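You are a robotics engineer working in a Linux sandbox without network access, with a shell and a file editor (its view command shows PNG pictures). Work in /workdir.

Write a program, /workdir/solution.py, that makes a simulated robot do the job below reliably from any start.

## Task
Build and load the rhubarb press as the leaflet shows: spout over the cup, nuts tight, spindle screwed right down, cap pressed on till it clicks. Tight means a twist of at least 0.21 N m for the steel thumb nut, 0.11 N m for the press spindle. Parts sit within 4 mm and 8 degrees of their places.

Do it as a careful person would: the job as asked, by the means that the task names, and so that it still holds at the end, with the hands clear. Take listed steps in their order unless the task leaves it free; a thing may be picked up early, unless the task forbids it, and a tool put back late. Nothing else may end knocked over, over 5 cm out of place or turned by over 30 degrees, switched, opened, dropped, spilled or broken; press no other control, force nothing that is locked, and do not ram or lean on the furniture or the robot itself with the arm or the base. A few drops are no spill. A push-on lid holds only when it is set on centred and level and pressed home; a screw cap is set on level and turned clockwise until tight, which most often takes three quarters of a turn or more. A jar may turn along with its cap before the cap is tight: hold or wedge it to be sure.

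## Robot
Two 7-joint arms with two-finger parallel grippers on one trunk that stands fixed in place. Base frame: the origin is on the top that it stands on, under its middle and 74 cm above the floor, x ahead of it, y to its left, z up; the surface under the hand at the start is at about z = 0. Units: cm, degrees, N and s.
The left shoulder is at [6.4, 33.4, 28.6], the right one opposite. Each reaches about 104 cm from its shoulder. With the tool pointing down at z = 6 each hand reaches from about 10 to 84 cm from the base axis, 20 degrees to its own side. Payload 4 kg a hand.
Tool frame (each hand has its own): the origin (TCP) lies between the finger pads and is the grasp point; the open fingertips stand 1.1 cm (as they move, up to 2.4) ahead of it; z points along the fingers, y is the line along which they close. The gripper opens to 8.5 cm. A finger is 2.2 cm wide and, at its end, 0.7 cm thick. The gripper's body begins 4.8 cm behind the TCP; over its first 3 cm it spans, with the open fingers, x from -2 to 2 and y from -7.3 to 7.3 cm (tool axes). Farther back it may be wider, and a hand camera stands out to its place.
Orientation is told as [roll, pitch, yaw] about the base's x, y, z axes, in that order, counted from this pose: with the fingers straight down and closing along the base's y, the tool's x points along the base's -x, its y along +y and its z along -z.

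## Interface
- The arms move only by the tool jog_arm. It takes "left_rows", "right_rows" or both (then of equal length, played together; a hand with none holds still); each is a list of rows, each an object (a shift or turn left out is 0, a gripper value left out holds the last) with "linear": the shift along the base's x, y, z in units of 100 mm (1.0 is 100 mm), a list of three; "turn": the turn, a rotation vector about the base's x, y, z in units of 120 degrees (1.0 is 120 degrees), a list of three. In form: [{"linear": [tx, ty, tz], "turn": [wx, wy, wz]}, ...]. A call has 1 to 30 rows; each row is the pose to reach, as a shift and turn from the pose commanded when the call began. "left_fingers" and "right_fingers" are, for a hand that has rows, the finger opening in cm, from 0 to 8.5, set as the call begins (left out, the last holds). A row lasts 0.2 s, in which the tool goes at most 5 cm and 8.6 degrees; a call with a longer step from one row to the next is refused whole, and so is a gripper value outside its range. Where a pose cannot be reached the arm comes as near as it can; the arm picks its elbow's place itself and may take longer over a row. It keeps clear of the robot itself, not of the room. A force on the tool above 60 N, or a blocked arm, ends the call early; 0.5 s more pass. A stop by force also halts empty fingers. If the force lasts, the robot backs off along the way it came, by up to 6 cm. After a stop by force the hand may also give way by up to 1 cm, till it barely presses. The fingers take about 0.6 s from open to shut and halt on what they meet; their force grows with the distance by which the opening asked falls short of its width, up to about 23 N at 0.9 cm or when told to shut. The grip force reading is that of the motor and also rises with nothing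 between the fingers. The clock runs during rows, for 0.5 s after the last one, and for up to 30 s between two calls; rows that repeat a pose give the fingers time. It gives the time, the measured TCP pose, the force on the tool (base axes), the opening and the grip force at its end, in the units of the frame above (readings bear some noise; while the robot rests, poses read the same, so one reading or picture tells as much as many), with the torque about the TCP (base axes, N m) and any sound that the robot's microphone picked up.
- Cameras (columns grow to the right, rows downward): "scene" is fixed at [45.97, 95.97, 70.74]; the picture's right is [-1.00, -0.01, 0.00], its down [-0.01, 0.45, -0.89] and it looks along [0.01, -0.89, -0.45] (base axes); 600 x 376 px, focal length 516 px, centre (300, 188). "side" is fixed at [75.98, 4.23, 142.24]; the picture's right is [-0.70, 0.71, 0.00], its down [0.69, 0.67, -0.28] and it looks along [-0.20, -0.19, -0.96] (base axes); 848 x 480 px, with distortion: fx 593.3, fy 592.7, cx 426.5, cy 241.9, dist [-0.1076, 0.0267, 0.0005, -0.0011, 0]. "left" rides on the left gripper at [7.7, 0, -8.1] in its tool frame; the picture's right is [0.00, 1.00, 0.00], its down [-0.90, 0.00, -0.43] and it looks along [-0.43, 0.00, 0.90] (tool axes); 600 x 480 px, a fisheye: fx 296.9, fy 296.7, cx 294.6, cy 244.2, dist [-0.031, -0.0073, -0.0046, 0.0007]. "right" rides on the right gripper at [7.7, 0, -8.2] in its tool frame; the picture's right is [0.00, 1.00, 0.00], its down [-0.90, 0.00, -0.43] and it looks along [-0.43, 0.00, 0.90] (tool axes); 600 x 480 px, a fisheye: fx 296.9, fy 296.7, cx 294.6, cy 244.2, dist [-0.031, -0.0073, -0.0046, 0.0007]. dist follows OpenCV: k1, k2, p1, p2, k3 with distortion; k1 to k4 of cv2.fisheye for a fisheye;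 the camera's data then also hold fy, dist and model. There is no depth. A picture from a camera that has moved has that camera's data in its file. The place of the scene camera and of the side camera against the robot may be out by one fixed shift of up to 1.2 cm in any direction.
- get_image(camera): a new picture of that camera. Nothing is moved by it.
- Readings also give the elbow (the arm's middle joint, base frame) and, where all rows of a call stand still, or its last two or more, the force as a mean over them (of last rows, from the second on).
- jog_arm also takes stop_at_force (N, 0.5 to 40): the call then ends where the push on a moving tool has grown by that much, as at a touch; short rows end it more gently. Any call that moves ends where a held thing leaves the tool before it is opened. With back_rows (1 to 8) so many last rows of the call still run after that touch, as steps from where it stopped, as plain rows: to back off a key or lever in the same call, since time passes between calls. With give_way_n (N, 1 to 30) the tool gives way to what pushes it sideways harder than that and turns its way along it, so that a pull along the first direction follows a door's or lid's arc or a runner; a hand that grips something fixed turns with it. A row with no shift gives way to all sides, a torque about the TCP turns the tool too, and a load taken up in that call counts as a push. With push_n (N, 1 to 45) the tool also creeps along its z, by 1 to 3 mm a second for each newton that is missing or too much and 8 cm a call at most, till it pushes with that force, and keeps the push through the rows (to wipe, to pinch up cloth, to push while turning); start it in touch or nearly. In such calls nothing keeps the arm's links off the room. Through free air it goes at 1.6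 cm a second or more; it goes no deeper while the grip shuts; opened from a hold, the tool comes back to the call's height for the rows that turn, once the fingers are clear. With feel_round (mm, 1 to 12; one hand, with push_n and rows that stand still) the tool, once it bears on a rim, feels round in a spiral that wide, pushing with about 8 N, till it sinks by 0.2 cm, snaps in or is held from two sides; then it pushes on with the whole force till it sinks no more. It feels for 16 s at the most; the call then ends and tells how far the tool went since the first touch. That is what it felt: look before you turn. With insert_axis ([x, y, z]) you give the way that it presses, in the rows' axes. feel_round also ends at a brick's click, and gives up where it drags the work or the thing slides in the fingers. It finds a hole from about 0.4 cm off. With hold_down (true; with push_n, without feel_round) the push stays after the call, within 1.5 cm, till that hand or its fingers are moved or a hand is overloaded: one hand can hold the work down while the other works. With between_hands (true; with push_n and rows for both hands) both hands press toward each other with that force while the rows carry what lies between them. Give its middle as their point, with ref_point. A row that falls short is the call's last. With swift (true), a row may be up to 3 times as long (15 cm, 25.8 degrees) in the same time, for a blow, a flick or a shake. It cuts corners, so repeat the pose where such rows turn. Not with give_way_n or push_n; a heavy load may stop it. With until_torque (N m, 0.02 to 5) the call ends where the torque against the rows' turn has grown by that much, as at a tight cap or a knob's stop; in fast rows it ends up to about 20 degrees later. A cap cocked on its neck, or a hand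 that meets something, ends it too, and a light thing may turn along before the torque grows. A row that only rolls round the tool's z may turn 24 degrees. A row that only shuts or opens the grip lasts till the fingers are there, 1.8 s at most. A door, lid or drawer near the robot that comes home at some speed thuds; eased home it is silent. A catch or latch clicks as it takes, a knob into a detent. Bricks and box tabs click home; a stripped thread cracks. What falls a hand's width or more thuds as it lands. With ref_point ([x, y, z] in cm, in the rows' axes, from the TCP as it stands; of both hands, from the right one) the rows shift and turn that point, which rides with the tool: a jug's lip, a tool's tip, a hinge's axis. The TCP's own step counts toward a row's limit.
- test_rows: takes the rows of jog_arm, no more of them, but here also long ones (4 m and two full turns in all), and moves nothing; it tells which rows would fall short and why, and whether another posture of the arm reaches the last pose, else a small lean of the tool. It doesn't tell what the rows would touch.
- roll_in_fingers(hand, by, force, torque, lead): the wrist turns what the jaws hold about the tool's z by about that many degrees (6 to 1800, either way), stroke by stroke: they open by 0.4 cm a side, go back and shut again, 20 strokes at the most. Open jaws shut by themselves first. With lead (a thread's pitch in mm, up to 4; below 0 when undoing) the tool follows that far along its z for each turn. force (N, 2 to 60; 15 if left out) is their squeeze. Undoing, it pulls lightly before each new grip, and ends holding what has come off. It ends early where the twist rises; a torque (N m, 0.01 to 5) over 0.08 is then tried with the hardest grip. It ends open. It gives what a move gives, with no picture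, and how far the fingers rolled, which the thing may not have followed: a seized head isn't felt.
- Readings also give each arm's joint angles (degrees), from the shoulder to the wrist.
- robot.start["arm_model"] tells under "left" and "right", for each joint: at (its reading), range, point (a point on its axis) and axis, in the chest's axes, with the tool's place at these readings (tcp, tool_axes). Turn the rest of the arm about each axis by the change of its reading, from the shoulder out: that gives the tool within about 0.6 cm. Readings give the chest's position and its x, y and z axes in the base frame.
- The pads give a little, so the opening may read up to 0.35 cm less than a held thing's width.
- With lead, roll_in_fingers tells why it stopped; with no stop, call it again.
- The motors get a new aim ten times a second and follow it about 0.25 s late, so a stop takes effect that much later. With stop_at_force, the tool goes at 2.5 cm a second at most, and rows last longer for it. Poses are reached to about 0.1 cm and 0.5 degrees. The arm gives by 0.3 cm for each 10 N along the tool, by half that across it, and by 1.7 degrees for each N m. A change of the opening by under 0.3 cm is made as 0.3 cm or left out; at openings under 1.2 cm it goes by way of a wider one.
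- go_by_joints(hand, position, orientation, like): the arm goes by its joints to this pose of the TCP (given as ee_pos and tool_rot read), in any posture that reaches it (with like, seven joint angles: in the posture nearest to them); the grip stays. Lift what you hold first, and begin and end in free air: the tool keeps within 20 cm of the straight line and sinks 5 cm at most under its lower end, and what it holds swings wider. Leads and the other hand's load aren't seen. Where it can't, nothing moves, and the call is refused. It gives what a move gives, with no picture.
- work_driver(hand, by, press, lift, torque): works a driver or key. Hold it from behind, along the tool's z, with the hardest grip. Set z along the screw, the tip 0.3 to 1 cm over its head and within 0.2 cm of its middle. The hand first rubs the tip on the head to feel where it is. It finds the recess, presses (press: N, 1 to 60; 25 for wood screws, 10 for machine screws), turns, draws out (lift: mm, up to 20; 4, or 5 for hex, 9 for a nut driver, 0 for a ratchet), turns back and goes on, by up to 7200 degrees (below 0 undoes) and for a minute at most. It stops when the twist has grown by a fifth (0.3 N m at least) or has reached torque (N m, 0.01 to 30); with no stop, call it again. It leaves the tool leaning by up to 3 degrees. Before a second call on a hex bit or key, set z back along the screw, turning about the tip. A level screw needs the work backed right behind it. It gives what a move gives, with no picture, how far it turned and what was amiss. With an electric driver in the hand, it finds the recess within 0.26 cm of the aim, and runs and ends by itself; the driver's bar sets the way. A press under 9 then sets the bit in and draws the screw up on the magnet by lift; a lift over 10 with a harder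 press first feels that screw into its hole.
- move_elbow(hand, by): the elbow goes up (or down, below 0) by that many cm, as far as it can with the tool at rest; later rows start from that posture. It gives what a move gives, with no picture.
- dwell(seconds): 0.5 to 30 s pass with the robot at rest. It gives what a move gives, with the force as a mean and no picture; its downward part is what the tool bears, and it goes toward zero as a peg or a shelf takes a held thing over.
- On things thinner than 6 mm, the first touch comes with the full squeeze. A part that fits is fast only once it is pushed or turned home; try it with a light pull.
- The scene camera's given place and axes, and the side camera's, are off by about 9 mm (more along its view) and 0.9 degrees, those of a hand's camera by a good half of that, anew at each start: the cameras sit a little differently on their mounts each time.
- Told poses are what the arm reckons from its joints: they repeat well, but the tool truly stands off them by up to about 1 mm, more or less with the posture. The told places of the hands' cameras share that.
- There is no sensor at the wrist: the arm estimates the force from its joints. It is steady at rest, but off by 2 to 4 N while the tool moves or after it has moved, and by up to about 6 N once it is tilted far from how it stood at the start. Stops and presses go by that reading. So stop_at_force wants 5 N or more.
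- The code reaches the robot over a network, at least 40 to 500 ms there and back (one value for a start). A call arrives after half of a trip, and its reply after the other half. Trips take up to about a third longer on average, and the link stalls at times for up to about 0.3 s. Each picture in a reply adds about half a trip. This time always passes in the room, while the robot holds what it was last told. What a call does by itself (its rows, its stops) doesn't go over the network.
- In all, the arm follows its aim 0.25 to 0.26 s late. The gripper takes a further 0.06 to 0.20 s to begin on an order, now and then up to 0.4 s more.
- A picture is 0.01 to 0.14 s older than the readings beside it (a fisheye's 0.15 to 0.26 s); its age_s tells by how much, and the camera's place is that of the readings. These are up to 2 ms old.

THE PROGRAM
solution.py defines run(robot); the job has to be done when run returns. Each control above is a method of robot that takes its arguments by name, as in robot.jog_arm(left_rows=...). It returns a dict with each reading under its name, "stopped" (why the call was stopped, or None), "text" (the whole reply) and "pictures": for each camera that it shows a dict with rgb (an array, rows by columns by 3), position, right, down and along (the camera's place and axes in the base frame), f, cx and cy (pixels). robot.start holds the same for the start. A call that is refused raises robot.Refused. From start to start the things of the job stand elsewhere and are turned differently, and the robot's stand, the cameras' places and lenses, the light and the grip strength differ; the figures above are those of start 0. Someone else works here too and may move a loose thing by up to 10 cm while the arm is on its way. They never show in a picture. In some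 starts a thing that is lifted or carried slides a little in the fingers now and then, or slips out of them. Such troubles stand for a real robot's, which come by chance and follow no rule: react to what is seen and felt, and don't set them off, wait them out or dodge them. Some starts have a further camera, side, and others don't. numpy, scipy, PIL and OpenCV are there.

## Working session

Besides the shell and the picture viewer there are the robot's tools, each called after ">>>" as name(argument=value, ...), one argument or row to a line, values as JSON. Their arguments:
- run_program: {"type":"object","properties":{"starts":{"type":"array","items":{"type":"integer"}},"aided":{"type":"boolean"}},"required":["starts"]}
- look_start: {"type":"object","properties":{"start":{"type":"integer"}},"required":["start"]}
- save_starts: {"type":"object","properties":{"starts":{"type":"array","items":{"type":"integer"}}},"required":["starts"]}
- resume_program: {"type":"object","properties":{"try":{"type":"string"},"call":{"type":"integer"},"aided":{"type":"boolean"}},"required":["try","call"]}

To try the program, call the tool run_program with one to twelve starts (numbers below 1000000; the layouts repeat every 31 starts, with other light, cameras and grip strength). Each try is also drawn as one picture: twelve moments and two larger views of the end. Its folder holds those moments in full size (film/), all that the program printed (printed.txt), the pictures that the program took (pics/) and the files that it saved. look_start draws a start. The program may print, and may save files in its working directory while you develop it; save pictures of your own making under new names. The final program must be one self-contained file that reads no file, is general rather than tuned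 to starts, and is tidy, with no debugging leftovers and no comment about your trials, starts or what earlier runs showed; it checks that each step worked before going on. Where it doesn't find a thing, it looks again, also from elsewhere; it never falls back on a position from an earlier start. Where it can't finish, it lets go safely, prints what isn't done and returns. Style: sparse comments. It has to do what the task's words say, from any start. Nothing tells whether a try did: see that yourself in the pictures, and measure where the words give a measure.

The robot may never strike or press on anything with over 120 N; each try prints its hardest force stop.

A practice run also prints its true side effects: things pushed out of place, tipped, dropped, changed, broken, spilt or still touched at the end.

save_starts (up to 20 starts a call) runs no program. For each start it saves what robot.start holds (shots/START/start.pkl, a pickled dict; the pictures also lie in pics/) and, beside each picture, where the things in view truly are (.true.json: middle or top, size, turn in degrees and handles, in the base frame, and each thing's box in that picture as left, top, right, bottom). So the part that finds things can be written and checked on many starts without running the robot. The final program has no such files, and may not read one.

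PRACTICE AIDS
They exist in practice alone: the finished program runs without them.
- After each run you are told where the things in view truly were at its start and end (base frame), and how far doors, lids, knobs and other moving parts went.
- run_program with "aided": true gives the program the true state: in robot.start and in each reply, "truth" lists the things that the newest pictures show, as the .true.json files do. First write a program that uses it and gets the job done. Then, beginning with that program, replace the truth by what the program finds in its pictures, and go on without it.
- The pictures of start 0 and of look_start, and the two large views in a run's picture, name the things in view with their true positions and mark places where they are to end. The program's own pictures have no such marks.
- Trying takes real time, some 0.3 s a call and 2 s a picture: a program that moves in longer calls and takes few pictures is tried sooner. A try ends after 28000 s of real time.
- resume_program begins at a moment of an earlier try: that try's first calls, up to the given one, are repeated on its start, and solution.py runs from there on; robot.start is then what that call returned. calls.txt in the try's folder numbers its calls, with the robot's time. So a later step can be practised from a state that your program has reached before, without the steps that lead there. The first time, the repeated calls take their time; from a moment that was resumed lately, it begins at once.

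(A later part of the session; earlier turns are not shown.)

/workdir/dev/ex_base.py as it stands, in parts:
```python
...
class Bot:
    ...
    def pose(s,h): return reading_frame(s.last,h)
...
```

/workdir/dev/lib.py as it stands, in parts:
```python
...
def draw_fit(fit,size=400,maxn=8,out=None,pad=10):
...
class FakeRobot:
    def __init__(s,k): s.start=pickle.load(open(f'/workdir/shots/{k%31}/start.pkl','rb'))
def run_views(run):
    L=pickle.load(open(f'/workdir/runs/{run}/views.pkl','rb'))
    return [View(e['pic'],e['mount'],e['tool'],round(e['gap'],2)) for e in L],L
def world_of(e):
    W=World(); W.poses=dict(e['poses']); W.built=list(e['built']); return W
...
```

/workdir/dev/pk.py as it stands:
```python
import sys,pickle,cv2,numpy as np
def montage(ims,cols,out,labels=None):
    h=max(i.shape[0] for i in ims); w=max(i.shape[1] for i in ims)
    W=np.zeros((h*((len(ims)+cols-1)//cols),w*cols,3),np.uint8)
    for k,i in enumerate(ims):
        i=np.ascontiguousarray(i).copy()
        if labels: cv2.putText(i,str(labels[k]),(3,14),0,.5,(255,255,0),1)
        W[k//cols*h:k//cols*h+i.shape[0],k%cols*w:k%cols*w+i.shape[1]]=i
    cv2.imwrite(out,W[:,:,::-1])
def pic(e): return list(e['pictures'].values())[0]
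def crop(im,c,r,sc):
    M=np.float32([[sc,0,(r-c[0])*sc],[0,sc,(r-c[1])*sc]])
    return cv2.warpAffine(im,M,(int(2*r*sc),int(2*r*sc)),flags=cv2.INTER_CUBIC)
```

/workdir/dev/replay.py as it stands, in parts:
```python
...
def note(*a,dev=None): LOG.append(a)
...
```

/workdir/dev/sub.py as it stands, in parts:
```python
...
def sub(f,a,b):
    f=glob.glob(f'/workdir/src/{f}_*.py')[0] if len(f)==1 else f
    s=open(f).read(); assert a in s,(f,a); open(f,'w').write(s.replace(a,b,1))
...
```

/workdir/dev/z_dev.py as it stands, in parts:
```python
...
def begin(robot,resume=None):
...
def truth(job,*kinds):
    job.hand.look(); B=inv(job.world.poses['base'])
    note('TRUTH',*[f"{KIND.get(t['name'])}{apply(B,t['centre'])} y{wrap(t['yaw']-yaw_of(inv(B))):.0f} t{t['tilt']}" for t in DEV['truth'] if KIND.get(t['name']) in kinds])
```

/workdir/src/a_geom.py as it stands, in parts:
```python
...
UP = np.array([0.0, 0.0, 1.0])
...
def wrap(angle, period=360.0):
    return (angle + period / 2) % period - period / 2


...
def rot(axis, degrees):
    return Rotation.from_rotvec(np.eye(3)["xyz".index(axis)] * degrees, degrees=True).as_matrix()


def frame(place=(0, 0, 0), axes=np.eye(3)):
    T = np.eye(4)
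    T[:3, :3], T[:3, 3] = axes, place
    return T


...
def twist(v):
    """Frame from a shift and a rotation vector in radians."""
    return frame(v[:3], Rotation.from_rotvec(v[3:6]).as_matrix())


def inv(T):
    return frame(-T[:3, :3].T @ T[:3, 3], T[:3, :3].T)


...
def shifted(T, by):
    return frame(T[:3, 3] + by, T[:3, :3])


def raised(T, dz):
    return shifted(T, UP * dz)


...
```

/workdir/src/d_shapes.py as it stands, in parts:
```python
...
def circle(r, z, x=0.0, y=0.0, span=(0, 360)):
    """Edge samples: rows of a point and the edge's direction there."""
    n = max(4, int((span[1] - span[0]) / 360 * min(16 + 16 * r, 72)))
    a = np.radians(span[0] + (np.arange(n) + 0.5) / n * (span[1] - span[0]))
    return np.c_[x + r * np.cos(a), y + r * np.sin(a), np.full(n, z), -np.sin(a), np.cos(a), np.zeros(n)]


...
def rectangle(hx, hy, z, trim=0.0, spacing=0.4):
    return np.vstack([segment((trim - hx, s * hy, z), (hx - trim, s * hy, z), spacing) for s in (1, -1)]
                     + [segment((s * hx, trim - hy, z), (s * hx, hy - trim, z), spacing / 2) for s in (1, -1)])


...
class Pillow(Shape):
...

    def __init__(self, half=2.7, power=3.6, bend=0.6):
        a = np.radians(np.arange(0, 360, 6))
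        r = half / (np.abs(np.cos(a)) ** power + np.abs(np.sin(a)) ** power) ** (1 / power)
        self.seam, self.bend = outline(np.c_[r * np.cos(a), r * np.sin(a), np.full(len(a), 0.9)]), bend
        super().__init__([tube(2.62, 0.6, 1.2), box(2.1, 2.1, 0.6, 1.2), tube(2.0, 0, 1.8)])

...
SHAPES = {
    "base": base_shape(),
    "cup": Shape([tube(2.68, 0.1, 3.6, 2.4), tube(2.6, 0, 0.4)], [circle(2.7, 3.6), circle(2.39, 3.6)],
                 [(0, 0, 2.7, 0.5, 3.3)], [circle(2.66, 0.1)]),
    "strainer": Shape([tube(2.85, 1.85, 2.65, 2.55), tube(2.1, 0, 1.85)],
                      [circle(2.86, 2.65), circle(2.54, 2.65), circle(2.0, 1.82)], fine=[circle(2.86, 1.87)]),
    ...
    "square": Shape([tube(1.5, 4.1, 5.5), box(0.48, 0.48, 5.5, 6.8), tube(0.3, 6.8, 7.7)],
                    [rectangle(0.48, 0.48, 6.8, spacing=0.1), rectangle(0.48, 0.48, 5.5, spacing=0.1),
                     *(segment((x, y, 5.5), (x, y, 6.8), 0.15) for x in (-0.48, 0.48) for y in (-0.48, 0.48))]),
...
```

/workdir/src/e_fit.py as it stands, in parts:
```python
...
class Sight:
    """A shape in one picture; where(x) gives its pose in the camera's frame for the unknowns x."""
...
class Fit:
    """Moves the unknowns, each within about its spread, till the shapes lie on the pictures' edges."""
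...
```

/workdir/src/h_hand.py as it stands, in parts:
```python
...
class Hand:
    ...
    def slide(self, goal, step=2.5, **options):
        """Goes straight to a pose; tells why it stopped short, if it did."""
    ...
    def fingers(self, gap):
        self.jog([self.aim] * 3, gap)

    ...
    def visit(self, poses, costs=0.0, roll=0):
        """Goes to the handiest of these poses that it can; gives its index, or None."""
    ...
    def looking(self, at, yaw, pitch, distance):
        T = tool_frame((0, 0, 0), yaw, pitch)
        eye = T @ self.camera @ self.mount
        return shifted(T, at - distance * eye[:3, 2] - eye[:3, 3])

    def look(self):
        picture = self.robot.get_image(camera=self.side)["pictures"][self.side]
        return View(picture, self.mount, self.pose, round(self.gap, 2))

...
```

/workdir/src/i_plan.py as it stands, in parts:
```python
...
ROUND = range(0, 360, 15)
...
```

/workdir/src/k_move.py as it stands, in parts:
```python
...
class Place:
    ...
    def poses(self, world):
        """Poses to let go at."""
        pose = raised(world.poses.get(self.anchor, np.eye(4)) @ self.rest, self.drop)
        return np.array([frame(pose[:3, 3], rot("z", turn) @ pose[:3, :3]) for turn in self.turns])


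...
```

```bash
cd /workdir; cat src/l_job.py; cat dev/z_dev.py dev/ex1.py dev/build.sh dev/log.sh dev/sub.py dev/m.py
```

```text
# ---------------------------------------------------------------- the press

def on_base(x, y, z, turns=ROUND, top=20.5, **options):
    return Place("base", flat(x, y, z), turns, rise=max(top - z - options.get("drop", 0), 4), **options)


QUARTERS = range(0, 360, 90)

# In the leaflet's order; nuts and spindle are placed where their threads begin.
PLACES = {
    "cup": on_base(0, CUP_Y, 1.0),
    "strainer": on_base(0, CUP_Y, 2.8, near=3.0),
    "pan": on_base(0, 0, BED_Z, [0], near=2.0),
    "basket": on_base(0, 0, FLOOR_Z, HOLDS["basket"][0], near=3.0),
    "bag1": on_base(0, 0, FLOOR_Z, QUARTERS, drop=6.0),
    "disc": on_base(0, 0, FLOOR_Z + 1.8, drop=4.3),
    "bag2": on_base(0, 0, FLOOR_Z + 2.7, QUARTERS, drop=3.3),
    "plate": on_base(0, 0, FLOOR_Z + 4.5, near=2.2, snug=True),
    "beam": on_base(0, 0, SHOULDER_Z, [0, 180], near=3.3, plumb=0, snug=True),
    "nut1": on_base(POST_X, 0, STUD_Z, near=1.0, plumb=0, roll=110),
    "nut2": on_base(-POST_X, 0, STUD_Z, near=1.0, plumb=0, roll=110),
    "spindle": on_base(0, 0, BEAM_Z - 3.1, top=21.5, near=4.0, snug=True),
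    "handle": on_base(0, 0, BEAM_Z + 1.4, QUARTERS, top=24.5, near=3.0, plumb=0, snug=True, roll=30),
    "cap": on_base(0, 0, BEAM_Z + 2.7, top=24.5, near=1.8, plumb=0),
}

# How far a part screws down, its lead in mm, and the twist to give it.
THREADS = {"nut": (0.75, 1.25, 0.3), "spindle": (1.0, 1.75, 0.18)}


class Job(Mover):
    """The steps of the leaflet."""

    def come_down(self, name, height, gap, roll=0):
        """Hovers upright over a built part; gives the tool pose that has the fingertips at a height over its foot."""
        world, hand = self.world, self.hand
        pose, rise = world.poses[name], max(24.5 - world.poses[name][2, 3] - height, 5)
        tools = np.array([tool_frame(pose[:3, 3] + UP * (height + tip_lead(gap)), yaw) for yaw in ROUND])
        balls = hand_balls(gap)
        room = np.min([world.clearance(carry(tools, balls[:, :3]) + UP * dz, balls[:, 3], [name]) for dz in range(0, 12, 2)], 0)
        hand.fingers(gap)
        i = hand.visit([raised(tool, rise) for tool in tools], np.where(room > 0.05, 30 * np.maximum(1 - room, 0), np.inf), roll)
        anchor = None if i is None else self.see_anchor("base", hand.look())
        if anchor is None:
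            raise Trouble(f"the hand does not get over the {name}")
        tool = anchor @ inv(world.poses["base"]) @ tools[i]
        hand.shift(raised(tool, rise))
        return tool

    def inspect(self, name):
        """Whether a look from above finds a part on the press; notes where it lies."""
        world, hand, kind = self.world, self.hand, kind_of(name)
        pose = world.poses[name]
        ways = [(tool_frame((0, 0, 0), yaw, pitch), z) for yaw in ROUND for pitch in (0, 15) for z in (33, 37)]
        tools = [shifted(T, np.r_[pose[:2, 3], z] - (T @ hand.camera @ hand.mount)[:3, 3]) for T, z in ways]
        if hand.visit(tools, np.array([z for _, z in ways])) is None:
            raise Trouble(f"no view of the {name} is to be had")
        view = hand.look()
        self.locate_base(view)
        pose = world.poses[name]
        starts = [shifted(pose, (*d, 0)) for d in ((0, 0), (0.6, 0), (-0.6, 0), (0, 0.6), (0, -0.6))]
        seen, fit = max((fit_resting(world, name, start, [view], (5, 3, 2, 1.5)) for start in starts), key=lambda f: f[1].support)
        tone, patch = LOOKS[kind][1][0]
        share = 1 if kind == "spindle" else tone_share(world, [view], name, apply(seen, patch), tone)
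        note("inspect", name, fit.support, share, (inv(world.poses["base"]) @ seen)[:2, 3], wrap(yaw_of(seen) - yaw_of(pose)), dev=(view, fit))
        if fit.support < 0.3 or share < 0.15:
            return False
        world.poses[name] = seen
        return True

    def locate_base(self, view):
        anchor = self.see_anchor("base", view)
        if anchor is None:
            raise Trouble("the base is not seen well")
        self.world.put("base", flat(*anchor[:2, 3], 0, yaw_of(anchor)))

    def misfit(self, name):
        """The shift and the turn that would put a part right."""
        pose, goals = self.world.poses[name], PLACES[name].poses(self.world)
        turn = min((wrap(yaw_of(goal) - yaw_of(pose)) for goal in goals), key=abs)
        return (goals[0] - pose)[:3, 3] * [1, 1, 0], turn if len(goals) <= 4 else 0.0

    def nudge(self, name):
        """Drags what lies in the basket to its middle with the shut fingertips."""
        world, hand = self.world, self.hand
        (shift, turn), pose = self.misfit(name), world.poses[name]
        tool = self.come_down(name, SHAPES[kind_of(name)].cloud[:, 2].max(), 0.0, 30)
        if hand.slide(raised(tool, 0.5), stop_at_force=10):
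            raise Trouble(f"the fingers met something on the way down to the {name}")
        hand.slide(raised(tool, -0.4), 0.1, stop_at_force=5)
        hand.slide(frame(hand.aim[:3, 3] + shift, rot("z", turn) @ hand.aim[:3, :3]), 0.1, push_n=6, insert_axis=[0, 0, -1])
        hand.slide(raised(hand.aim, RIM_Z + 9 - hand.aim[2, 3]))
        world.poses[name] = frame(pose[:3, 3] + shift, rot("z", turn) @ pose[:3, :3])

    def start_nut(self, place):
        """Turns the held nut onto its stud till a light pull no longer lifts it."""
        hand, name = self.hand, self.hand.load
        pose = self.bring(place)
        if abs(self.lower(pose)) > 0.3:
            raise Trouble(f"the {name} does not meet its stud")
        hand.turn_about(pose[:3, 3], -80, 4)
        resting = hand.aim
        if not hand.slide(raised(resting, 0.8), 0.1, stop_at_force=7):
            raise Trouble(f"the thread of the {name} has not caught")
        hand.slide(resting, 0.1)
        self.release(raised(pose, -0.05), 5)

    def screw(self, name):
        """Screws a part down till it is tight."""
        world, hand, kind = self.world, self.hand, kind_of(name)
        travel, lead, torque = THREADS[kind]
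        home = PLACES[name].rest[2, 3] - travel
        _, _, _, lowest, width, _ = HOLDS[kind]
        tool = self.come_down(name, lowest + 0.1, width + 0.9, 110)
        if hand.slide(tool, stop_at_force=9):
            raise Trouble(f"the fingers met something on the way down to the {name}")
        for _ in range(10):
            hand.order("roll_in_fingers", hand=hand.side, by=720, lead=lead, torque=torque)
            note({k: v for k, v in hand.reply.items() if "roll" in k or "why" in k or k == "stopped"})
            rolled = float(re.search(r"fingers rolled: (-?[\d.]+)", hand.reply["text"]).group(1))
            tight = "torque asked" in hand.reply["text"]
            sunk = min(rolled / 3600 * lead, world.poses[name][2, 3] - home)
            world.poses[name], tool = raised(world.poses[name], -sunk), raised(tool, -sunk)
            note("rolled", rolled, tight, world.poses[name][2, 3] - home, hand.pose[2, 3] - tool[2, 3], hand.joints[6])
            hand.shift(tool)
            if tight and rolled < 90:
                break
        else:
            raise Trouble(f"the {name} does not get tight")
        return tool
import pickle, traceback, time, sys, os
np.set_printoptions(precision=2, suppress=True, linewidth=200)
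DEV = dict(calls=0, n=0, job=None, log=[], truth={}, t0=time.time())
RESUME = None
KIND={'press base':'base','juice cup':'cup','juice strainer':'strainer','juice pan':'pan','press basket':'basket','rhubarb pulp bag':'bag','drain disc':'disc','press plate':'plate','press beam':'beam','press handle':'handle','steel thumb nut':'nut','press spindle':'spindle','spindle cap':'cap'}
def fmt(a):
    if isinstance(a,(float,np.floating)): return f'{a:.2f}'
    if isinstance(a,np.ndarray) and a.ndim==0: return fmt(a.item())
    if isinstance(a,np.ndarray) and a.shape==(6,): return str(np.r_[a[:3],np.degrees(a[3:])])
    return str(a)
def note(*a, dev=None):
    tag=''
    if dev is not None:
        view,fit=dev; s=fit.sights[0]; DEV['n']+=1; tag=f"#{DEV['n']}"
        im=(255*(view.rgb/255)**.7).astype(np.uint8); im=cv2.resize(im,None,fx=2,fy=2,interpolation=cv2.INTER_CUBIC)
        for s in fit.sights:
          if s.view is view and len(s.points):
            for q,m,k in zip(s.pixels(fit.x)*2+.5,s.misses(fit.x),s.contrast):
                cv2.circle(im,(int(round(q[0])),int(round(q[1]))),1,(0,255,255) if abs(m)<.7 and k>.02 else (255,255,0) if k>.02 else (255,0,255),-1)
        cv2.imwrite(f"fit{DEV['n']:03d}.jpg",im[:,:,::-1])
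    with open('log.txt','a') as f: print(f"[{DEV['calls']}|p{len(DEV['log'])}]{tag}",*map(fmt,a),file=f)
def state(job):
    w=job.world
    d=dict(world={k:v for k,v in w.__dict__.items() if k not in('fixtures','parked')},parked={k:[s.pose for s in v.solids] for k,v in w.parked.items()},
      hands=[{k:v for k,v in h.__dict__.items() if k not in('robot','world','arm','reply')} for h in job.hands],hand=job.hand.side,
      job={k:v for k,v in job.__dict__.items() if k not in('robot','world','hands','hand','main')},main=job.main.side)
    return copy.deepcopy(d)
def restore(job,d):
    job.world.__dict__.update(d['world']); job.__dict__.update(d['job'])
    job.world.parked={k:Shape([Solid(p,(6,6,6),0.0) for p in v]) for k,v in d['parked'].items()}
    for h,v in zip(job.hands,d['hands']): h.__dict__.update(v)
    job.main=[h for h in job.hands if h.side==d.get('main',d['hand'])][0]
    job.hand=[h for h in job.hands if h.side==d['hand']][0]
def mark(tag):
    note('MARK',tag,round(time.time()-DEV['t0']),'s')
    d=state(DEV['job']); d['reply']=dict(DEV['job'].hand.reply); d['reply'].pop('pictures',None)
    if d['world']['gaps'] is not None: d['world']['gaps']=np.float16(d['world']['gaps'])
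    pickle.dump(d,open(f"state{DEV['calls']}.pkl",'wb'))
class Proxy:
    def __init__(s,robot): s.robot=robot; s.start=robot.start; s.Refused=robot.Refused
    def __getattr__(s,name):
        def call(**k):
            DEV['calls']+=1
            r=getattr(s.robot,name)(**k)
            if name=='get_image':
                j=DEV['job']; h=j.hand
                if 'truth' in r: DEV['truth']=r['truth']
                DEV['log'].append(dict(pic={a:b for a,b in r['pictures'][k['camera']].items()},tool=h.pose,gap=h.gap,mount=h.mount,load=h.load,seat=h.seat,poses=dict(j.world.poses),built=list(j.world.built),truth=r.get('truth'),call=DEV['calls']))
            elif r.get('stopped') or name in('roll_in_fingers',) or 'push_n' in k or any(w in r['text'].lower() for w in('sound','heard','click','thud')):
                note(name,'->',' | '.join(l for l in r['text'].split('\n') if not l.startswith(('left_','right_','chest','clock','left j','right j'))).replace('; the commanded pose now lies on the row\'s line, as far along as the tool got','').replace('the force on the tool changed by as much as was asked','force'))
            return r
        return call
def begin(robot,resume=None):
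    p=Proxy(robot)
    if resume:
        run_,call=resume
        d=pickle.load(open(f'/workdir/runs/{run_}/state{call}.pkl','rb')); d['world']['gaps']=np.float32(d['world']['gaps'])
        p.start=pickle.load(open(f'/workdir/runs/{run_}/start.pkl','rb')); DEV['calls']=call
    pickle.dump(p.start,open('start.pkl','wb')); DEV['t0']=time.time()
    job=DEV['job']=Job(p)
    if resume: restore(job,d); job.hand.reply.update(d['reply'])
    return job
def guarded(f):
    def run(robot):
        try: f(robot)
        except Exception as e:
            tb=traceback.extract_tb(sys.exc_info()[2]); msg=f'EXC {e!r} '+' < '.join(f'{t.name}:{t.lineno}' for t in tb[::-1][:6]); print(msg); note(msg)
        pickle.dump(DEV['log'],open('views.pkl','wb'))
    return run

def truth(job,*kinds):
    job.hand.look(); B=inv(job.world.poses['base'])
    note('TRUTH',*[f"{KIND.get(t['name'])}{apply(B,t['centre'])} y{wrap(t['yaw']-yaw_of(inv(B))):.0f} t{t['tilt']}" for t in DEV['truth'] if KIND.get(t['name']) in kinds])
def fit(job,name):
    place=PLACES[name]; W=job.world
    job.fetch(name,place); job.set_down(place); W.built.append(name); job.inspect(name)
def tt(job):
    job.hand.look(); B=inv(job.world.poses['base'])
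    note('TRUTH',*[f"{KIND.get(t['name'])}{apply(B,t['centre'])} y{wrap(t['yaw']-yaw_of(inv(B)),90):.0f}" for t in DEV['truth'] if KIND.get(t['name']) in ('bag','disc','basket') and t['centre'][2]>5])
@guarded
def run(robot):
    job=begin(robot,('025_start14',141)); W=job.world
    for name in ('bag1','disc','bag2'):
        if name!='bag1': fit(job,name)
        tt(job); keep=PLACES[name].rest
        for off in ((0.5,0.2,0,10),(0,0,0,0),(0,0,0,0)):
            PLACES[name].rest=keep@flat(*off); note('want',job.misfit(name)); job.nudge(name); job.inspect(name); tt(job)
#!/bin/bash
cd /workdir; python3 - "$@" <<'PY'
import sys,glob
fs=sorted(glob.glob('src/[a-x]_*.py'))+['dev/z_dev.py']+sys.argv[1:]
open('solution.py','w').write('\n\n\n'.join(open(f).read().strip() for f in fs)+'\n')
PY
python3 -m py_compile solution.py
#!/bin/bash
# log.sh run [exclude-regex] [from-line]
grep -v -E "${2:-check|anchor|jog_arm -> $}" /workdir/runs/$1/log.txt | sed -E 's/ +/ /g; s/-0\.( |\])/0\1/g; s/([ \[-])0\.([0-9])/\1.\2/g; s/ 0\. / 0 /g;s/ 0\. / 0 /g; s/stopped in row/row/; s/ \((right|left) hand\)//' | tail -n +${3:-1} | cut -c1-${4:-160}
import glob
def sub(f,a,b):
    f=glob.glob(f'/workdir/src/{f}_*.py')[0] if len(f)==1 else f
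    s=open(f).read(); assert a in s,(f,a); open(f,'w').write(s.replace(a,b,1))
def subr(f,a,z,b):
    "replace from marker a up to (not including) marker z"
    f=glob.glob(f'/workdir/src/{f}_*.py')[0] if len(f)==1 else f
    s=open(f).read(); i=s.index(a); j=len(s) if z is None else s.index(z,i+1); open(f,'w').write(s[:i]+b+s[j:])
import sys,cv2
sys.path.insert(0,'/workdir/dev')
from pk import *
# m.py run cols box(x0,y0,x1,y1 or -) scale n...
run,cols,box,sc=sys.argv[1],int(sys.argv[2]),sys.argv[3],float(sys.argv[4]); ims=[]
for n in sys.argv[5:]:
    im=cv2.imread(f'/workdir/runs/{run}/fit{int(n):03d}.jpg')[:,:,::-1]
    if box!='-': x0,y0,x1,y1=map(int,box.split(',')); im=im[y0:y1,x0:x1]
    ims.append(cv2.resize(im,None,fx=sc,fy=sc,interpolation=cv2.INTER_AREA))
montage(ims,cols,'/workdir/pics/m1.png',sys.argv[5:])
```

```bash
cd /workdir; python3 - <<'E'
import sys; sys.path.insert(0,'dev')
from sub import *
sub('d','def __init__(self, half=2.7, power=3.6, bend=0.6):','def __init__(self, half=2.69, power=3.5, bend=0.52):')
E
dev/build.sh dev/ex1.py; python3 dev/replay.py bag 016_start0 019_start4 019_start14 025_start14 2>&1 | tail -40; cat dev/ex_survey.py; cat dev/lib.py; cat dev/t1.py | head -60; ls runs shots
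```

```text
016_0 p36 bag: [-0.1 -0.4 0.0|0 0.67] [-0.0 -0.3 -0.2|0 .71/.71] [0.4 -0.4 0.5|-0 .63/.64]
019_4 p35 bag: [0.7 0.0 0.1|-1 0.65] [0.4 -0.8 -0.3|-1 .73/.76] [0.0 -1.2 -0.8|-1 .72/.77]
019_4 p45 bag: [1.1 0.4 1.0|-1 0.61] [0.5 -0.4 -0.1|-1 .65/.74] [1.0 -0.6 -0.7|-0 .59/.71]
019_14 p33 bag: [0.5 -0.6 -0.1|0 0.63] [0.3 -1.0 -0.4|0 .65/.68] [-0.3 -0.4 -0.6|0 .55/.66]
019_14 p43 bag: [0.6 -0.2 -0.2|-1 0.60] [-0.3 -0.0 0.0|-0 .52/.68] [-0.5 -0.3 -0.4|-1 .72/.75]
025_14 p37 bag: [0.7 0.1 0.0|0 0.78] [0.2 0.4 -0.1|0 .73/.73] [-0.1 0.5 0.4|0 .76/.77]
025_14 p49 bag: [1.7 -0.8 0.1|0 0.65] [1.9 -0.3 1.0|-1 .63/.65] [1.5 0.3 1.0|-1 .55/.59]
median [0.47 0.36 0.34 3.73] 90% [1.53 0.82 0.95 9.72]
import pickle
def run(robot):
    np.set_printoptions(suppress=True,linewidth=200,precision=2)
    W=World(); W.clutter=lambda p:p[...,2]-27
    b=[t for t in robot.start['truth'] if t['name']=='press base'][0]
    B=frame(np.array(b['centre'])+rot('z',b['yaw'])@[0,3.5,-9.2],rot('z',b['yaw']))
    H=sorted((Hand(robot,s,W) for s in('left','right')),key=lambda h:np.linalg.norm(h.arm.shoulder[:2]-B[:2,3]))
    H[1].park(); h=H[0]; h.reply=H[1].reply
    log=[]
    def snap():
        p=robot.get_image(camera=h.side); log.append(dict(pic=p['pictures'][h.side],tool=h.pose,aim=h.aim,gap=h.gap,truth=p['truth'],side=h.side,q=h.joints)); return View(log[-1]['pic'],tool=h.pose,gap=round(h.gap,2))
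    views=[]; used=[]
    for k in range(3):
        c=[(y,p) for y in range(0,360,15) for p in(25,10) if all(abs(wrap(y-u))>=90 for u in used)]
        P=[h.looking(B[:3,3],y,p,43) for y,p in c]
        for q,i,e in h.options(P):
            if h.travel(q,P[i]): used.append(c[i][0]); views.append(snap()); break
        else: print('no calib view')
    g=np.arange(-60,61,2.); X,Y=np.meshgrid(g,g); cells=np.c_[X.ravel(),Y.ravel(),0*X.ravel()]+B[:3,3]*[1,1,0]
    rad=np.linalg.norm(cells[:,:2]-B[:2,3],axis=1)
    def chroma(v):
        px=v.project(cells); c=np.log(v.sample(px,cv2.GaussianBlur(v.rgb,(0,0),1))[:,]+3); return c[:,[0,2]]-c[:,1:2],v.inside(px)&~W.hidden(v,cells)
    for k in range(4):
        table=np.zeros(len(cells),bool); cov=np.zeros(len(cells))
        for v in views:
            ab,ok=chroma(v); ring=ok&(rad>12)&(rad<28); a0=np.median(ab[ring&(ab[:,0]<np.percentile(ab[ring,0],50))],0) if v in views[:3] else a0
            table|=ok&(np.abs(ab-a0)<[.08,.12]).all(1)
            cov=np.maximum(cov,ok*(np.linalg.norm(cells[:,:2]-v.pose[:2,3],axis=1)<22))
        want=table&(cov==0)&(rad<55)
        gain=cv2.filter2D((want*(1.3-rad/60)).reshape(X.shape).astype(np.float32),-1,cv2.getStructuringElement(cv2.MORPH_ELLIPSE,(19,19)).astype(np.float32),borderType=cv2.BORDER_CONSTANT).ravel()*table
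        for j in np.argsort(-gain)[:60:4]:
            c=[(y,p) for y in range(0,360,15) for p in(25,10)]
            P=[h.looking(cells[j],y,p,42) for y,p in c]
            o=h.options(P)
            if o and h.travel(o[0][0],P[o[0][1]]): views.append(snap()); break
        else: print('no view')
    pickle.dump(log,open('survey.pkl','wb'))
import sys,pickle,time,glob,json
sys.path.insert(0,'/workdir/dev')
from pk import *
for _f in sorted(glob.glob('/workdir/src/[a-x]_*.py')): exec(compile(open(_f).read(),_f,'exec'))
np.set_printoptions(precision=2,suppress=True,linewidth=170)

KIND={'press base':'base','juice cup':'cup','juice strainer':'strainer','juice pan':'pan','press basket':'basket','rhubarb pulp bag':'bag','drain disc':'disc','press plate':'plate','press beam':'beam','press handle':'handle','steel thumb nut':'nut','press spindle':'spindle','spindle cap':'cap','rhubarb press leaflet':'leaflet'}
def true_poses(things):
    out={}
    for t in things:
        k=KIND.get(t['name'])
        if k is None: continue
        c=np.array(t['centre']); R=rot('z',t['yaw'])
        if k=='base': T=frame(c+R@[0,3.5,-9.2],R)
        elif k=='pan': T=frame(c+R@[0,1.35,-1.1],R)
        elif k=='leaflet': T=frame(c+R@[0,-9.65,-13.3],R)
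        elif k=='spindle':
            T=frame(c,R); T=T@flat(0,0,-3.85) if t['tilt']<20 else T
        else: T=frame(c-[0,0,t['size'][2]/2],R)
        if k in('bag','nut'): k+='2' if k+'1' in out else '1'
        out[k]=T
    return out
def start_truth(s):
    th={}
    for f in sorted(glob.glob(f'/workdir/shots/{s%31}/pics/*.true.json')):
        for t in json.load(open(f))['things']: th[(t['name'],tuple(t['centre']))]=t
    return list(th.values())
def draw_fit(fit,size=400,maxn=8,out=None,pad=10):
    ims=[]
    for s in fit.sights[:maxn]:
        if len(s.points)<3: continue
        px=s.pixels(fit.x); c=(px.min(0)+px.max(0))/2; rr=(px.max(0)-px.min(0)).max()/2+pad; sc=size/2/rr
        im=crop((255*(s.view.rgb/255)**.7).astype(np.uint8),c,rr,sc); im=cv2.resize(im,(size,size))
        for q,m,k in zip((px-c+rr)*sc,s.misses(fit.x),s.contrast):
            cv2.circle(im,(int(round(q[0])),int(round(q[1]))),1,(0,255,255) if abs(m)<.7 and k>.02 else (255,255,0) if k>.02 else (255,0,255),-1)
        ims.append(im)
    if out: montage(ims,min(len(ims),1600//size),out)
    return ims
def survey(s,run=None):
    f=sorted(glob.glob(f'/workdir/runs/*_start{s}/survey.pkl'))[-1]
    L=pickle.load(open(f,'rb'))
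    return [View(e['pic'],tool=e['tool'],gap=round(e['gap'],2)) for e in L],L
def gam(rgb): return (255*np.clip(rgb/255,0,1)**.7).astype(np.uint8)
def vec(T): return np.r_[T[:3,3],Rotation.from_matrix(T[:3,:3]).as_rotvec(degrees=True)]
def calibrated(s):
    V,L=survey(s); P=true_poses(start_truth(s)); W=World()
    st=pickle.load(open(f'/workdir/shots/{s%31}/start.pkl','rb')); side=L[0]['side']; cam=inv(reading_frame(st,side))@View(st['pictures'][side]).told
    W.poses['base']=Chart(W,V[:1],P['base'][:2,3],22,.4).search('base')[0][1]
    M,W.poses['base']=calibrate(W,V,cam,np.eye(4))
    for v in V: v.pose=v.told@M
    return V,W,P
def note(*a): print(*a)
class FakeRobot:
    def __init__(s,k): s.start=pickle.load(open(f'/workdir/shots/{k%31}/start.pkl','rb'))
def run_views(run):
    L=pickle.load(open(f'/workdir/runs/{run}/views.pkl','rb'))
    return [View(e['pic'],e['mount'],e['tool'],round(e['gap'],2)) for e in L],L
def world_of(e):
    W=World(); W.poses=dict(e['poses']); W.built=list(e['built']); return W
def zoom(v,p,r,size=400):
    c=v.project(p); rr=r*v.f[0]/np.linalg.norm(p-v.pose[:3,3]); return cv2.resize(crop(gam(v.rgb),c,rr,size/2/rr),(size,size)),(lambda P:(v.project(P)-c+rr)*size/2/rr)
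exec(open('/workdir/dev/meas.py').read())
np.set_printoptions(precision=3)
for ks in (['own-90_8.5','own-90_6.5','own-90_5.4','own-90_3','own-90_1.5','own-90_0'],['own_0','own_1.5','own_3','own_5.4','own_6.5','own_8.5']):
  for a,b in zip(ks,ks[1:]):
    g=[cv2.cvtColor(V[k].rgb.astype(np.uint8),cv2.COLOR_RGB2GRAY) for k in(a,b)]
    m=np.zeros(g[0].shape,np.uint8); m[60:260,170:420]=255
    p=cv2.goodFeaturesToTrack(g[0],60,.05,5,mask=m); q,st,_=cv2.calcOpticalFlowPyrLK(g[0],g[1],p,None)
    P=apply(V[a].pose,[[0,0,40.]]); print(a,b,np.median(q-p,0)[0],'predicted',(V[b].project(P)-V[a].project(P))[0])
runs:
003_start0
004_start3
005_start0
006_start0
007_start0
008_start0
009_start0
009_start24
009_start4
010_start0
010_start11
010_start12
010_start14
010_start15
010_start19
010_start29
010_start3
010_start4
010_start7
010_start9
011_start0
012_start0
013_start0
014_start0
015_start0
016_start0
017_start0
018_start0
019_start14
019_start4
020_start14
021_start14
022_start14
023_start14
024_start14
025_start14
026_start14

shots:
0
1
10
11
12
13
14
15
16
17
18
19
2
20
21
22
23
24
25
26
27
28
29
3
30
4
5
6
7
8
9
```

```bash
cd /workdir; cat > dev/ex1.py <<'E'
@guarded
def run(robot):
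    job=begin(robot,('025_start14',347)); W=job.world; hand=job.hand
    note(W.built, W.poses['spindle'][:3,3], hand.pose[:3,3])
    hand.slide(raised(hand.aim,8)); hand.fingers(8.5)
    truth(job,'spindle','nut')
    top=W.poses['spindle'][:3,3]+6.5*UP
    for pitch,dist in ((25,14),(0,14),(-10,15)):
      av=[]
      for k in range(3):
        ways=[y for y in ROUND if all(abs(wrap(y-o))>=80 for o in av)]
        i=hand.visit([hand.looking(top,y,pitch,dist) for y in ways])
        note(pitch,dist,i is not None and ways[i])
        if i is not None: av.append(ways[i]); hand.look()
E
dev/build.sh dev/ex1.py; dev/log.sh 025_start14 | tail -22
```

```text
[323|p84]#83 load spindle .56 .04 .59 False
[326|p84] jog_arm -> row 11: force
[326|p84] lowered .05 [1.4 .3 1.9]
[328|p84] MARK set 462 s
[334|p85] roll_in_fingers -> fingers rolled: 720.0 | strokes: 6
[334|p85] {'stopped': None, 'fingers rolled': 720.0}
[334|p85] rolled 720.00 False .41 .41 37.00
[336|p85] roll_in_fingers -> fingers rolled: 720.0 | strokes: 6
[336|p85] {'stopped': None, 'fingers rolled': 720.0}
[336|p85] rolled 720.00 False .00 .12 37.30
[338|p85] roll_in_fingers -> fingers rolled: 270.0 | strokes: 4 | stopped: the twist at the wrist rose to the torque asked for
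[338|p85] {'stopped': 'the twist at the wrist rose to the torque asked for', 'fingers rolled': 270.0}
[338|p85] rolled 270.00 True .00 -.22 82.70
[340|p85] roll_in_fingers -> fingers rolled: 415.0 | strokes: 5 | stopped: the twist at the wrist rose to the torque asked for
[340|p85] {'stopped': 'the twist at the wrist rose to the torque asked for', 'fingers rolled': 415.0}
[340|p85] rolled 415.00 True .00 -.17 44.60
[342|p85] roll_in_fingers -> fingers rolled: 2.0 | strokes: 2 | stopped: the twist at the wrist rose to the torque asked for
[342|p85] {'stopped': 'the twist at the wrist rose to the torque asked for', 'fingers rolled': 2.0}
[342|p85] rolled 2.00 True .00 .02 43.70
[346|p86]#87 inspect spindle .43 1 [-.02 -.03] -.00
[347|p87] TRUTH spindle[-.03 -.08 17.4 ] y-103 t0
[347|p87] MARK spindle 564 s
```

>>> resume_program(
  try="025_start14",
  call=347,
  aided=true,
)

```text
start 14: the program ran to its end; ended at 1300 s after 21 calls; force stops 0; side effects: none; picture: runs/027_start14/film.png
truly, at the start (base frame, cm): press base middle [41.0, 46.3, 9.2], turned -48.0 degrees; juice cup middle [16.4, 40.0, 1.8], turned 34.0 degrees; juice strainer middle [25.7, 54.6, 1.3], turned -90.0 degrees; juice pan middle [49.0, 65.4, 1.1], turned -143.0 degrees; press basket middle [55.7, 79.2, 2.9], turned -94.0 degrees; rhubarb pulp bag middle [81.1, 58.8, 0.9], turned 171.0 degrees; drain disc middle [66.6, 73.4, 0.5], turned 156.0 degrees; rhubarb pulp bag middle [58.0, 52.1, 0.9], turned 111.0 degrees; press plate middle [69.9, 49.7, 1.4], turned -48.0 degrees; press beam middle [24.8, 8.8, 0.9], turned -60.0 degrees; press handle middle [23.0, 22.6, 0.7], turned -42.0 degrees; steel thumb nut middle [31.5, 26.6, 0.8], turned 85.0 degrees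; steel thumb nut middle [47.3, 28.6, 0.8], turned -33.0 degrees; press spindle middle [25.8, 38.6, 4.2], turned -136.0 degrees; spindle cap middle [22.5, 34.1, 0.9], turned -80.0 degrees; rhubarb press leaflet middle [62.7, 16.0, 13.3], turned -148.0 degrees
truly, at the end (base frame, cm): press base middle [41.0, 46.3, 9.2], turned -48.0 degrees; juice cup middle [36.5, 42.5, 2.8], turned -76.0 degrees; juice strainer middle [36.5, 42.4, 4.1], turned -94.0 degrees; juice pan middle [42.7, 47.8, 6.7], turned -48.0 degrees; press basket middle [43.6, 48.5, 8.9], turned -138.0 degrees; rhubarb pulp bag middle [43.3, 49.0, 9.6], turned 131.0 degrees; drain disc middle [43.5, 48.6, 8.2], turned 134.0 degrees; press plate middle [43.7, 48.7, 11.9], turned -36.0 degrees; press beam middle [43.6, 48.6, 16.7], turned -48.0 degrees; press handle middle [23.0, 22.6, 0.7], turned -42.0 degrees; steel thumb nut middle [38.1, 54.8, 18.4], turned 117.0 degrees; steel thumb nut middle [49.1, 42.4, 18.4], turned 14.0 degrees; press spindle middle [43.6, 48.6, 17.4], turned -152.0 degrees; spindle cap middle [22.5, 34.1, 0.9], turned -80.0 degrees; spindle holder middle [25.8, 38.6, 2.3], turned -136.0 degrees; rhubarb press leaflet middle [62.7, 16.0, 13.3], turned -148.0 degrees
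```

```bash
cd /workdir; dev/log.sh 027_start14; cat > /tmp/a.py <<'E'
exec(open('/workdir/dev/lib.py').read())
V,L=run_views('027_start14'); W=world_of(L[-1]); P=W.poses['spindle']
ims=[];
for v,e in zip(V,L):
    t=[t for t in e['truth'] if t['name']=='press spindle']
    fits=[]
    for y in range(0,90,10):
        T=frame(P[:3,3],rot('z',y))
        s=Sight(v,SHAPES['square'],lambda x,T=T:inv(v.pose)@T@twist(x),functools.partial(W.hidden,skip=['spindle']))
        f=Fit([s],[.15,.15,.15,0,0,.15],(4,3,2,1.5)); fits.append((f.support,y,f))
    fits.sort(key=lambda f:-f[0])
    print(t and (t[0]['yaw'],t[0]['centre']),[(round(a,2),round(wrap(y+math.degrees(f.x[5])-t[0]['yaw'],90),1)) for a,y,f in fits[:5]],(frame(P[:3,3],rot('z',fits[0][1]))@twist(fits[0][2].x))[:3,3]+[0,0,3.85])
    ims+=draw_fit(fits[0][2],300,pad=25)
montage(ims,5,'/workdir/pics/m1.png')
E
python3 /tmp/a.py
```

```text
[347|p0] ['cup', 'strainer', 'pan', 'basket', 'bag1', 'disc', 'bag2', 'plate', 'beam', 'nut1', 'nut2', 'spindle'] [43.65 48.62 13.55] [36.79 48.78 26.11]
[350|p1] TRUTH nut[-8.32 -.16 18.4 ] y166 t0 nut[ 8.26 -.01 18.4 ] y63 t0 spindle[-.03 -.08 17.4 ] y-103 t0
[351|p1] 25 14 180
[353|p2] 25 14 90
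[355|p3] 25 14 270
[357|p4] 0 14 285
[359|p5] 0 14 195
[361|p6] 0 14 105
[363|p7] -10 15 90
[365|p8] -10 15 180
[367|p9] -10 15 270
(-152.0, [43.6, 48.6, 17.4]) [(np.float64(0.56), 32.9), (np.float64(0.53), -22.8), (np.float64(0.47), -36.6), (np.float64(0.43), 19.3), (np.float64(0.43), -42.7)] [43.61 48.44 17.4 ]
(-152.0, [43.6, 48.6, 17.4]) [(np.float64(0.48), 5.3), (np.float64(0.43), -6.3), (np.float64(0.43), 11.7), (np.float64(0.41), -5.0), (np.float64(0.41), -9.2)] [43.49 48.6  17.41]
(-152.0, [43.6, 48.6, 17.4]) [(np.float64(0.55), -2.8), (np.float64(0.55), -2.6), (np.float64(0.51), -9.7), (np.float64(0.5), -10.0), (np.float64(0.46), 19.0)] [43.7  48.62 17.39]
(-152.0, [43.6, 48.6, 17.4]) [(np.float64(0.57), 17.5), (np.float64(0.55), 17.8), (np.float64(0.47), 13.2), (np.float64(0.47), 13.4), (np.float64(0.46), 2.0)] [43.71 48.46 17.4 ]
(-152.0, [43.6, 48.6, 17.4]) [(np.float64(0.54), 0.1), (np.float64(0.54), -0.3), (np.float64(0.54), 0.5), (np.float64(0.54), -0.7), (np.float64(0.49), 2.1)] [43.65 48.61 17.38]
(-152.0, [43.6, 48.6, 17.4]) [(np.float64(0.59), -0.7), (np.float64(0.59), -1.1), (np.float64(0.59), -0.2), (np.float64(0.58), -1.5), (np.float64(0.58), 0.5)] [43.64 48.67 17.41]
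(-152.0, [43.6, 48.6, 17.4]) [(np.float64(0.68), 0.4), (np.float64(0.68), 1.0), (np.float64(0.68), 0.1), (np.float64(0.68), -0.6), (np.float64(0.68), 1.8)] [43.65 48.64 17.44]
(-152.0, [43.6, 48.6, 17.4]) [(np.float64(0.58), 0.5), (np.float64(0.58), 1.0), (np.float64(0.58), 0.0), (np.float64(0.57), -0.8), (np.float64(0.44), 30.6)] [43.63 48.67 17.4 ]
(-152.0, [43.6, 48.6, 17.4]) [(np.float64(0.71), 0.0), (np.float64(0.71), 0.5), (np.float64(0.7), 1.1), (np.float64(0.7), -0.5), (np.float64(0.68), 2.1)] [43.64 48.67 17.41]
(-152.0, [43.6, 48.6, 17.4]) [(np.float64(0.54), 0.3), (np.float64(0.54), 1.0), (np.float64(0.54), -0.3), (np.float64(0.53), -0.9), (np.float64(0.46), 20.3)] [43.65 48.65 17.37]
```

View /workdir/pics/m1.png

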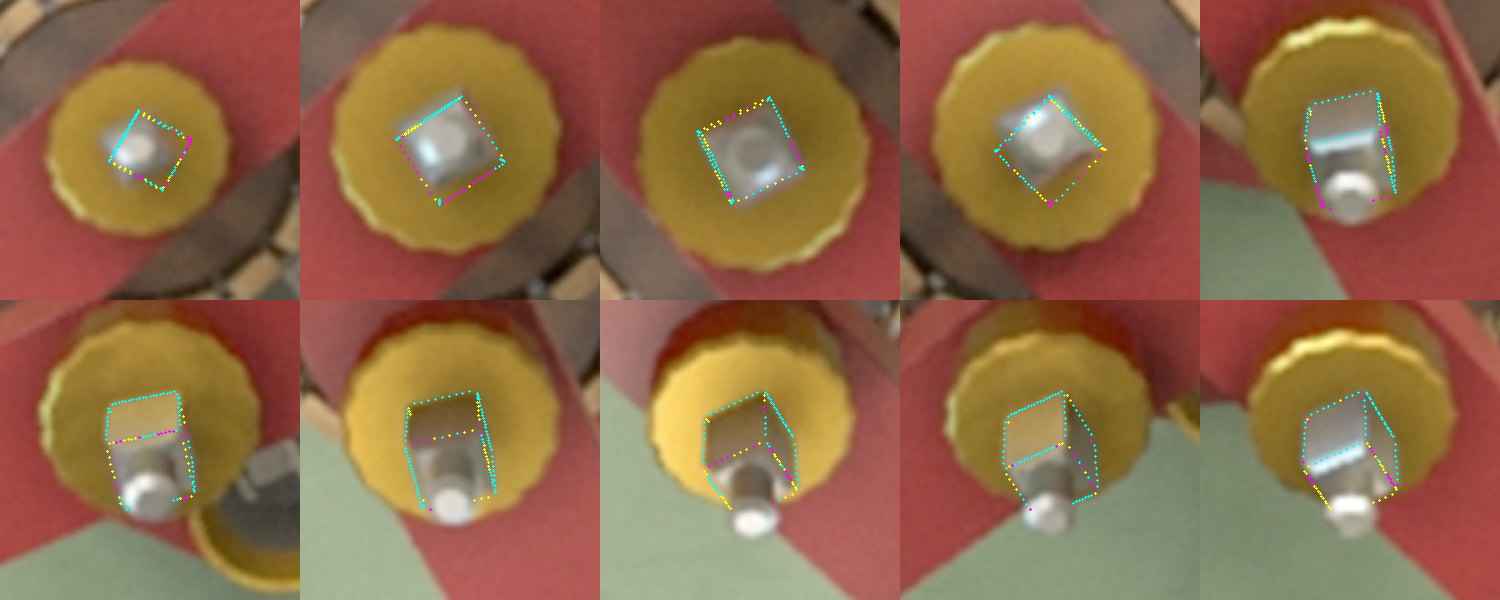

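```bash
cd /workdir; python3 - <<'E'
import sys; sys.path.insert(0,'dev')
from sub import *
sub('d','''                    [rectangle(0.48, 0.48, 6.8, spacing=0.1), rectangle(0.48, 0.48, 5.5, spacing=0.1),''','''                    [circle(1.48, 5.48)[::2], rectangle(0.48, 0.48, 6.75, spacing=0.15), rectangle(0.48, 0.48, 5.5, spacing=0.1),''')
E
cat >> /tmp/a.py <<'E'
for grp in (V[4:7],V[7:10]):
  for dz in (0,.3,.6,-.3):
    fits=[]
    for y in range(0,90,15):
        T=frame(P[:3,3]+[0,0,dz],rot('z',y))
        S=[Sight(v,SHAPES['square'],lambda x,T=T,v=v,i=i:inv(v.pose)@shifted(T@twist(x),x[6+3*i:9+3*i]),functools.partial(W.hidden,skip=['spindle'])) for i,v in enumerate(grp)]
        f=Fit(S,[.2,.2,.5,0,0,.15]+[.04]*9,(6,4,3,2,1.5)); fits.append((round(f.support,2),round(wrap(y+math.degrees(f.x[5])+152,90),1),f.x[:3]+[0,0,dz]))
    print(dz,*sorted(fits,key=lambda f:-f[0])[:3])
E
python3 /tmp/a.py | sed 's/np.float64//g'
```

```text
(-152.0, [43.6, 48.6, 17.4]) [((0.51), -22.8), ((0.47), -30.5), ((0.43), -18.3), ((0.39), -44.1), ((0.37), 9.6)] [43.56 48.51 17.4 ]
(-152.0, [43.6, 48.6, 17.4]) [((0.47), 0.7), ((0.46), -5.4), ((0.45), 3.0), ((0.43), -6.6), ((0.39), 16.0)] [43.53 48.61 17.38]
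(-152.0, [43.6, 48.6, 17.4]) [((0.59), -2.8), ((0.59), -3.1), ((0.56), -8.6), ((0.56), -8.2), ((0.48), 12.4)] [43.7  48.63 17.35]
(-152.0, [43.6, 48.6, 17.4]) [((0.52), 17.6), ((0.48), 13.2), ((0.48), 2.8), ((0.48), 12.5), ((0.46), -9.4)] [43.71 48.47 17.41]
(-152.0, [43.6, 48.6, 17.4]) [((0.55), 0.2), ((0.54), -0.3), ((0.54), 0.6), ((0.54), 1.0), ((0.42), -13.3)] [43.65 48.62 17.41]
(-152.0, [43.6, 48.6, 17.4]) [((0.61), -1.5), ((0.6), -1.1), ((0.6), -0.3), ((0.6), -0.7), ((0.6), 0.3)] [43.65 48.67 17.42]
(-152.0, [43.6, 48.6, 17.4]) [((0.67), 1.0), ((0.66), 0.5), ((0.66), 1.5), ((0.65), 0.0), ((0.65), -0.5)] [43.66 48.65 17.42]
(-152.0, [43.6, 48.6, 17.4]) [((0.62), 1.6), ((0.62), 0.8), ((0.61), 0.2), ((0.61), 2.8), ((0.6), -0.3)] [43.63 48.69 17.37]
(-152.0, [43.6, 48.6, 17.4]) [((0.66), -0.3), ((0.65), 0.2), ((0.64), 0.8), ((0.63), 1.5), ((0.61), 2.6)] [43.64 48.67 17.4 ]
(-152.0, [43.6, 48.6, 17.4]) [((0.59), 0.5), ((0.58), -0.5), ((0.58), -0.1), ((0.58), 1.1), ((0.43), 21.1)] [43.66 48.65 17.38]
0 ((0.61), -0.6, array([0.  , 0.03, 0.04])) ((0.61), -0.3, array([0.01, 0.03, 0.03])) ((0.61), -0.1, array([0.01, 0.02, 0.03]))
0.3 ((0.62), -0.6, array([0.  , 0.03, 0.04])) ((0.61), -0.4, array([0.01, 0.03, 0.04])) ((0.61), -0.1, array([0.01, 0.02, 0.04]))
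0.6 ((0.57), -0.3, array([ 0.02, -0.01,  0.13])) ((0.57), 0.0, array([ 0.02, -0.01,  0.12])) ((0.56), 0.5, array([ 0.01, -0.02,  0.13]))
-0.3 ((0.62), -0.3, array([0.01, 0.03, 0.03])) ((0.61), -0.6, array([0.  , 0.03, 0.03])) ((0.61), -0.1, array([0.01, 0.02, 0.03]))
0 ((0.63), 0.6, array([0.02, 0.04, 0.  ])) ((0.63), 0.9, array([0.03, 0.03, 0.  ])) ((0.62), 0.3, array([0.01, 0.04, 0.01]))
0.3 ((0.63), 0.8, array([0.03, 0.03, 0.01])) ((0.62), 0.3, array([0.01, 0.04, 0.01])) ((0.62), 0.6, array([0.02, 0.04, 0.01]))
0.6 ((0.61), 0.2, array([0.01, 0.04, 0.02])) ((0.43), 0.8, array([-0.  ,  0.03,  0.26])) ((0.42), 1.5, array([0.01, 0.03, 0.26]))
-0.3 ((0.63), 0.5, array([0.02, 0.04, 0.  ])) ((0.63), 0.9, array([0.03, 0.03, 0.  ])) ((0.62), 0.0, array([-0.  ,  0.04,  0.  ]))
```

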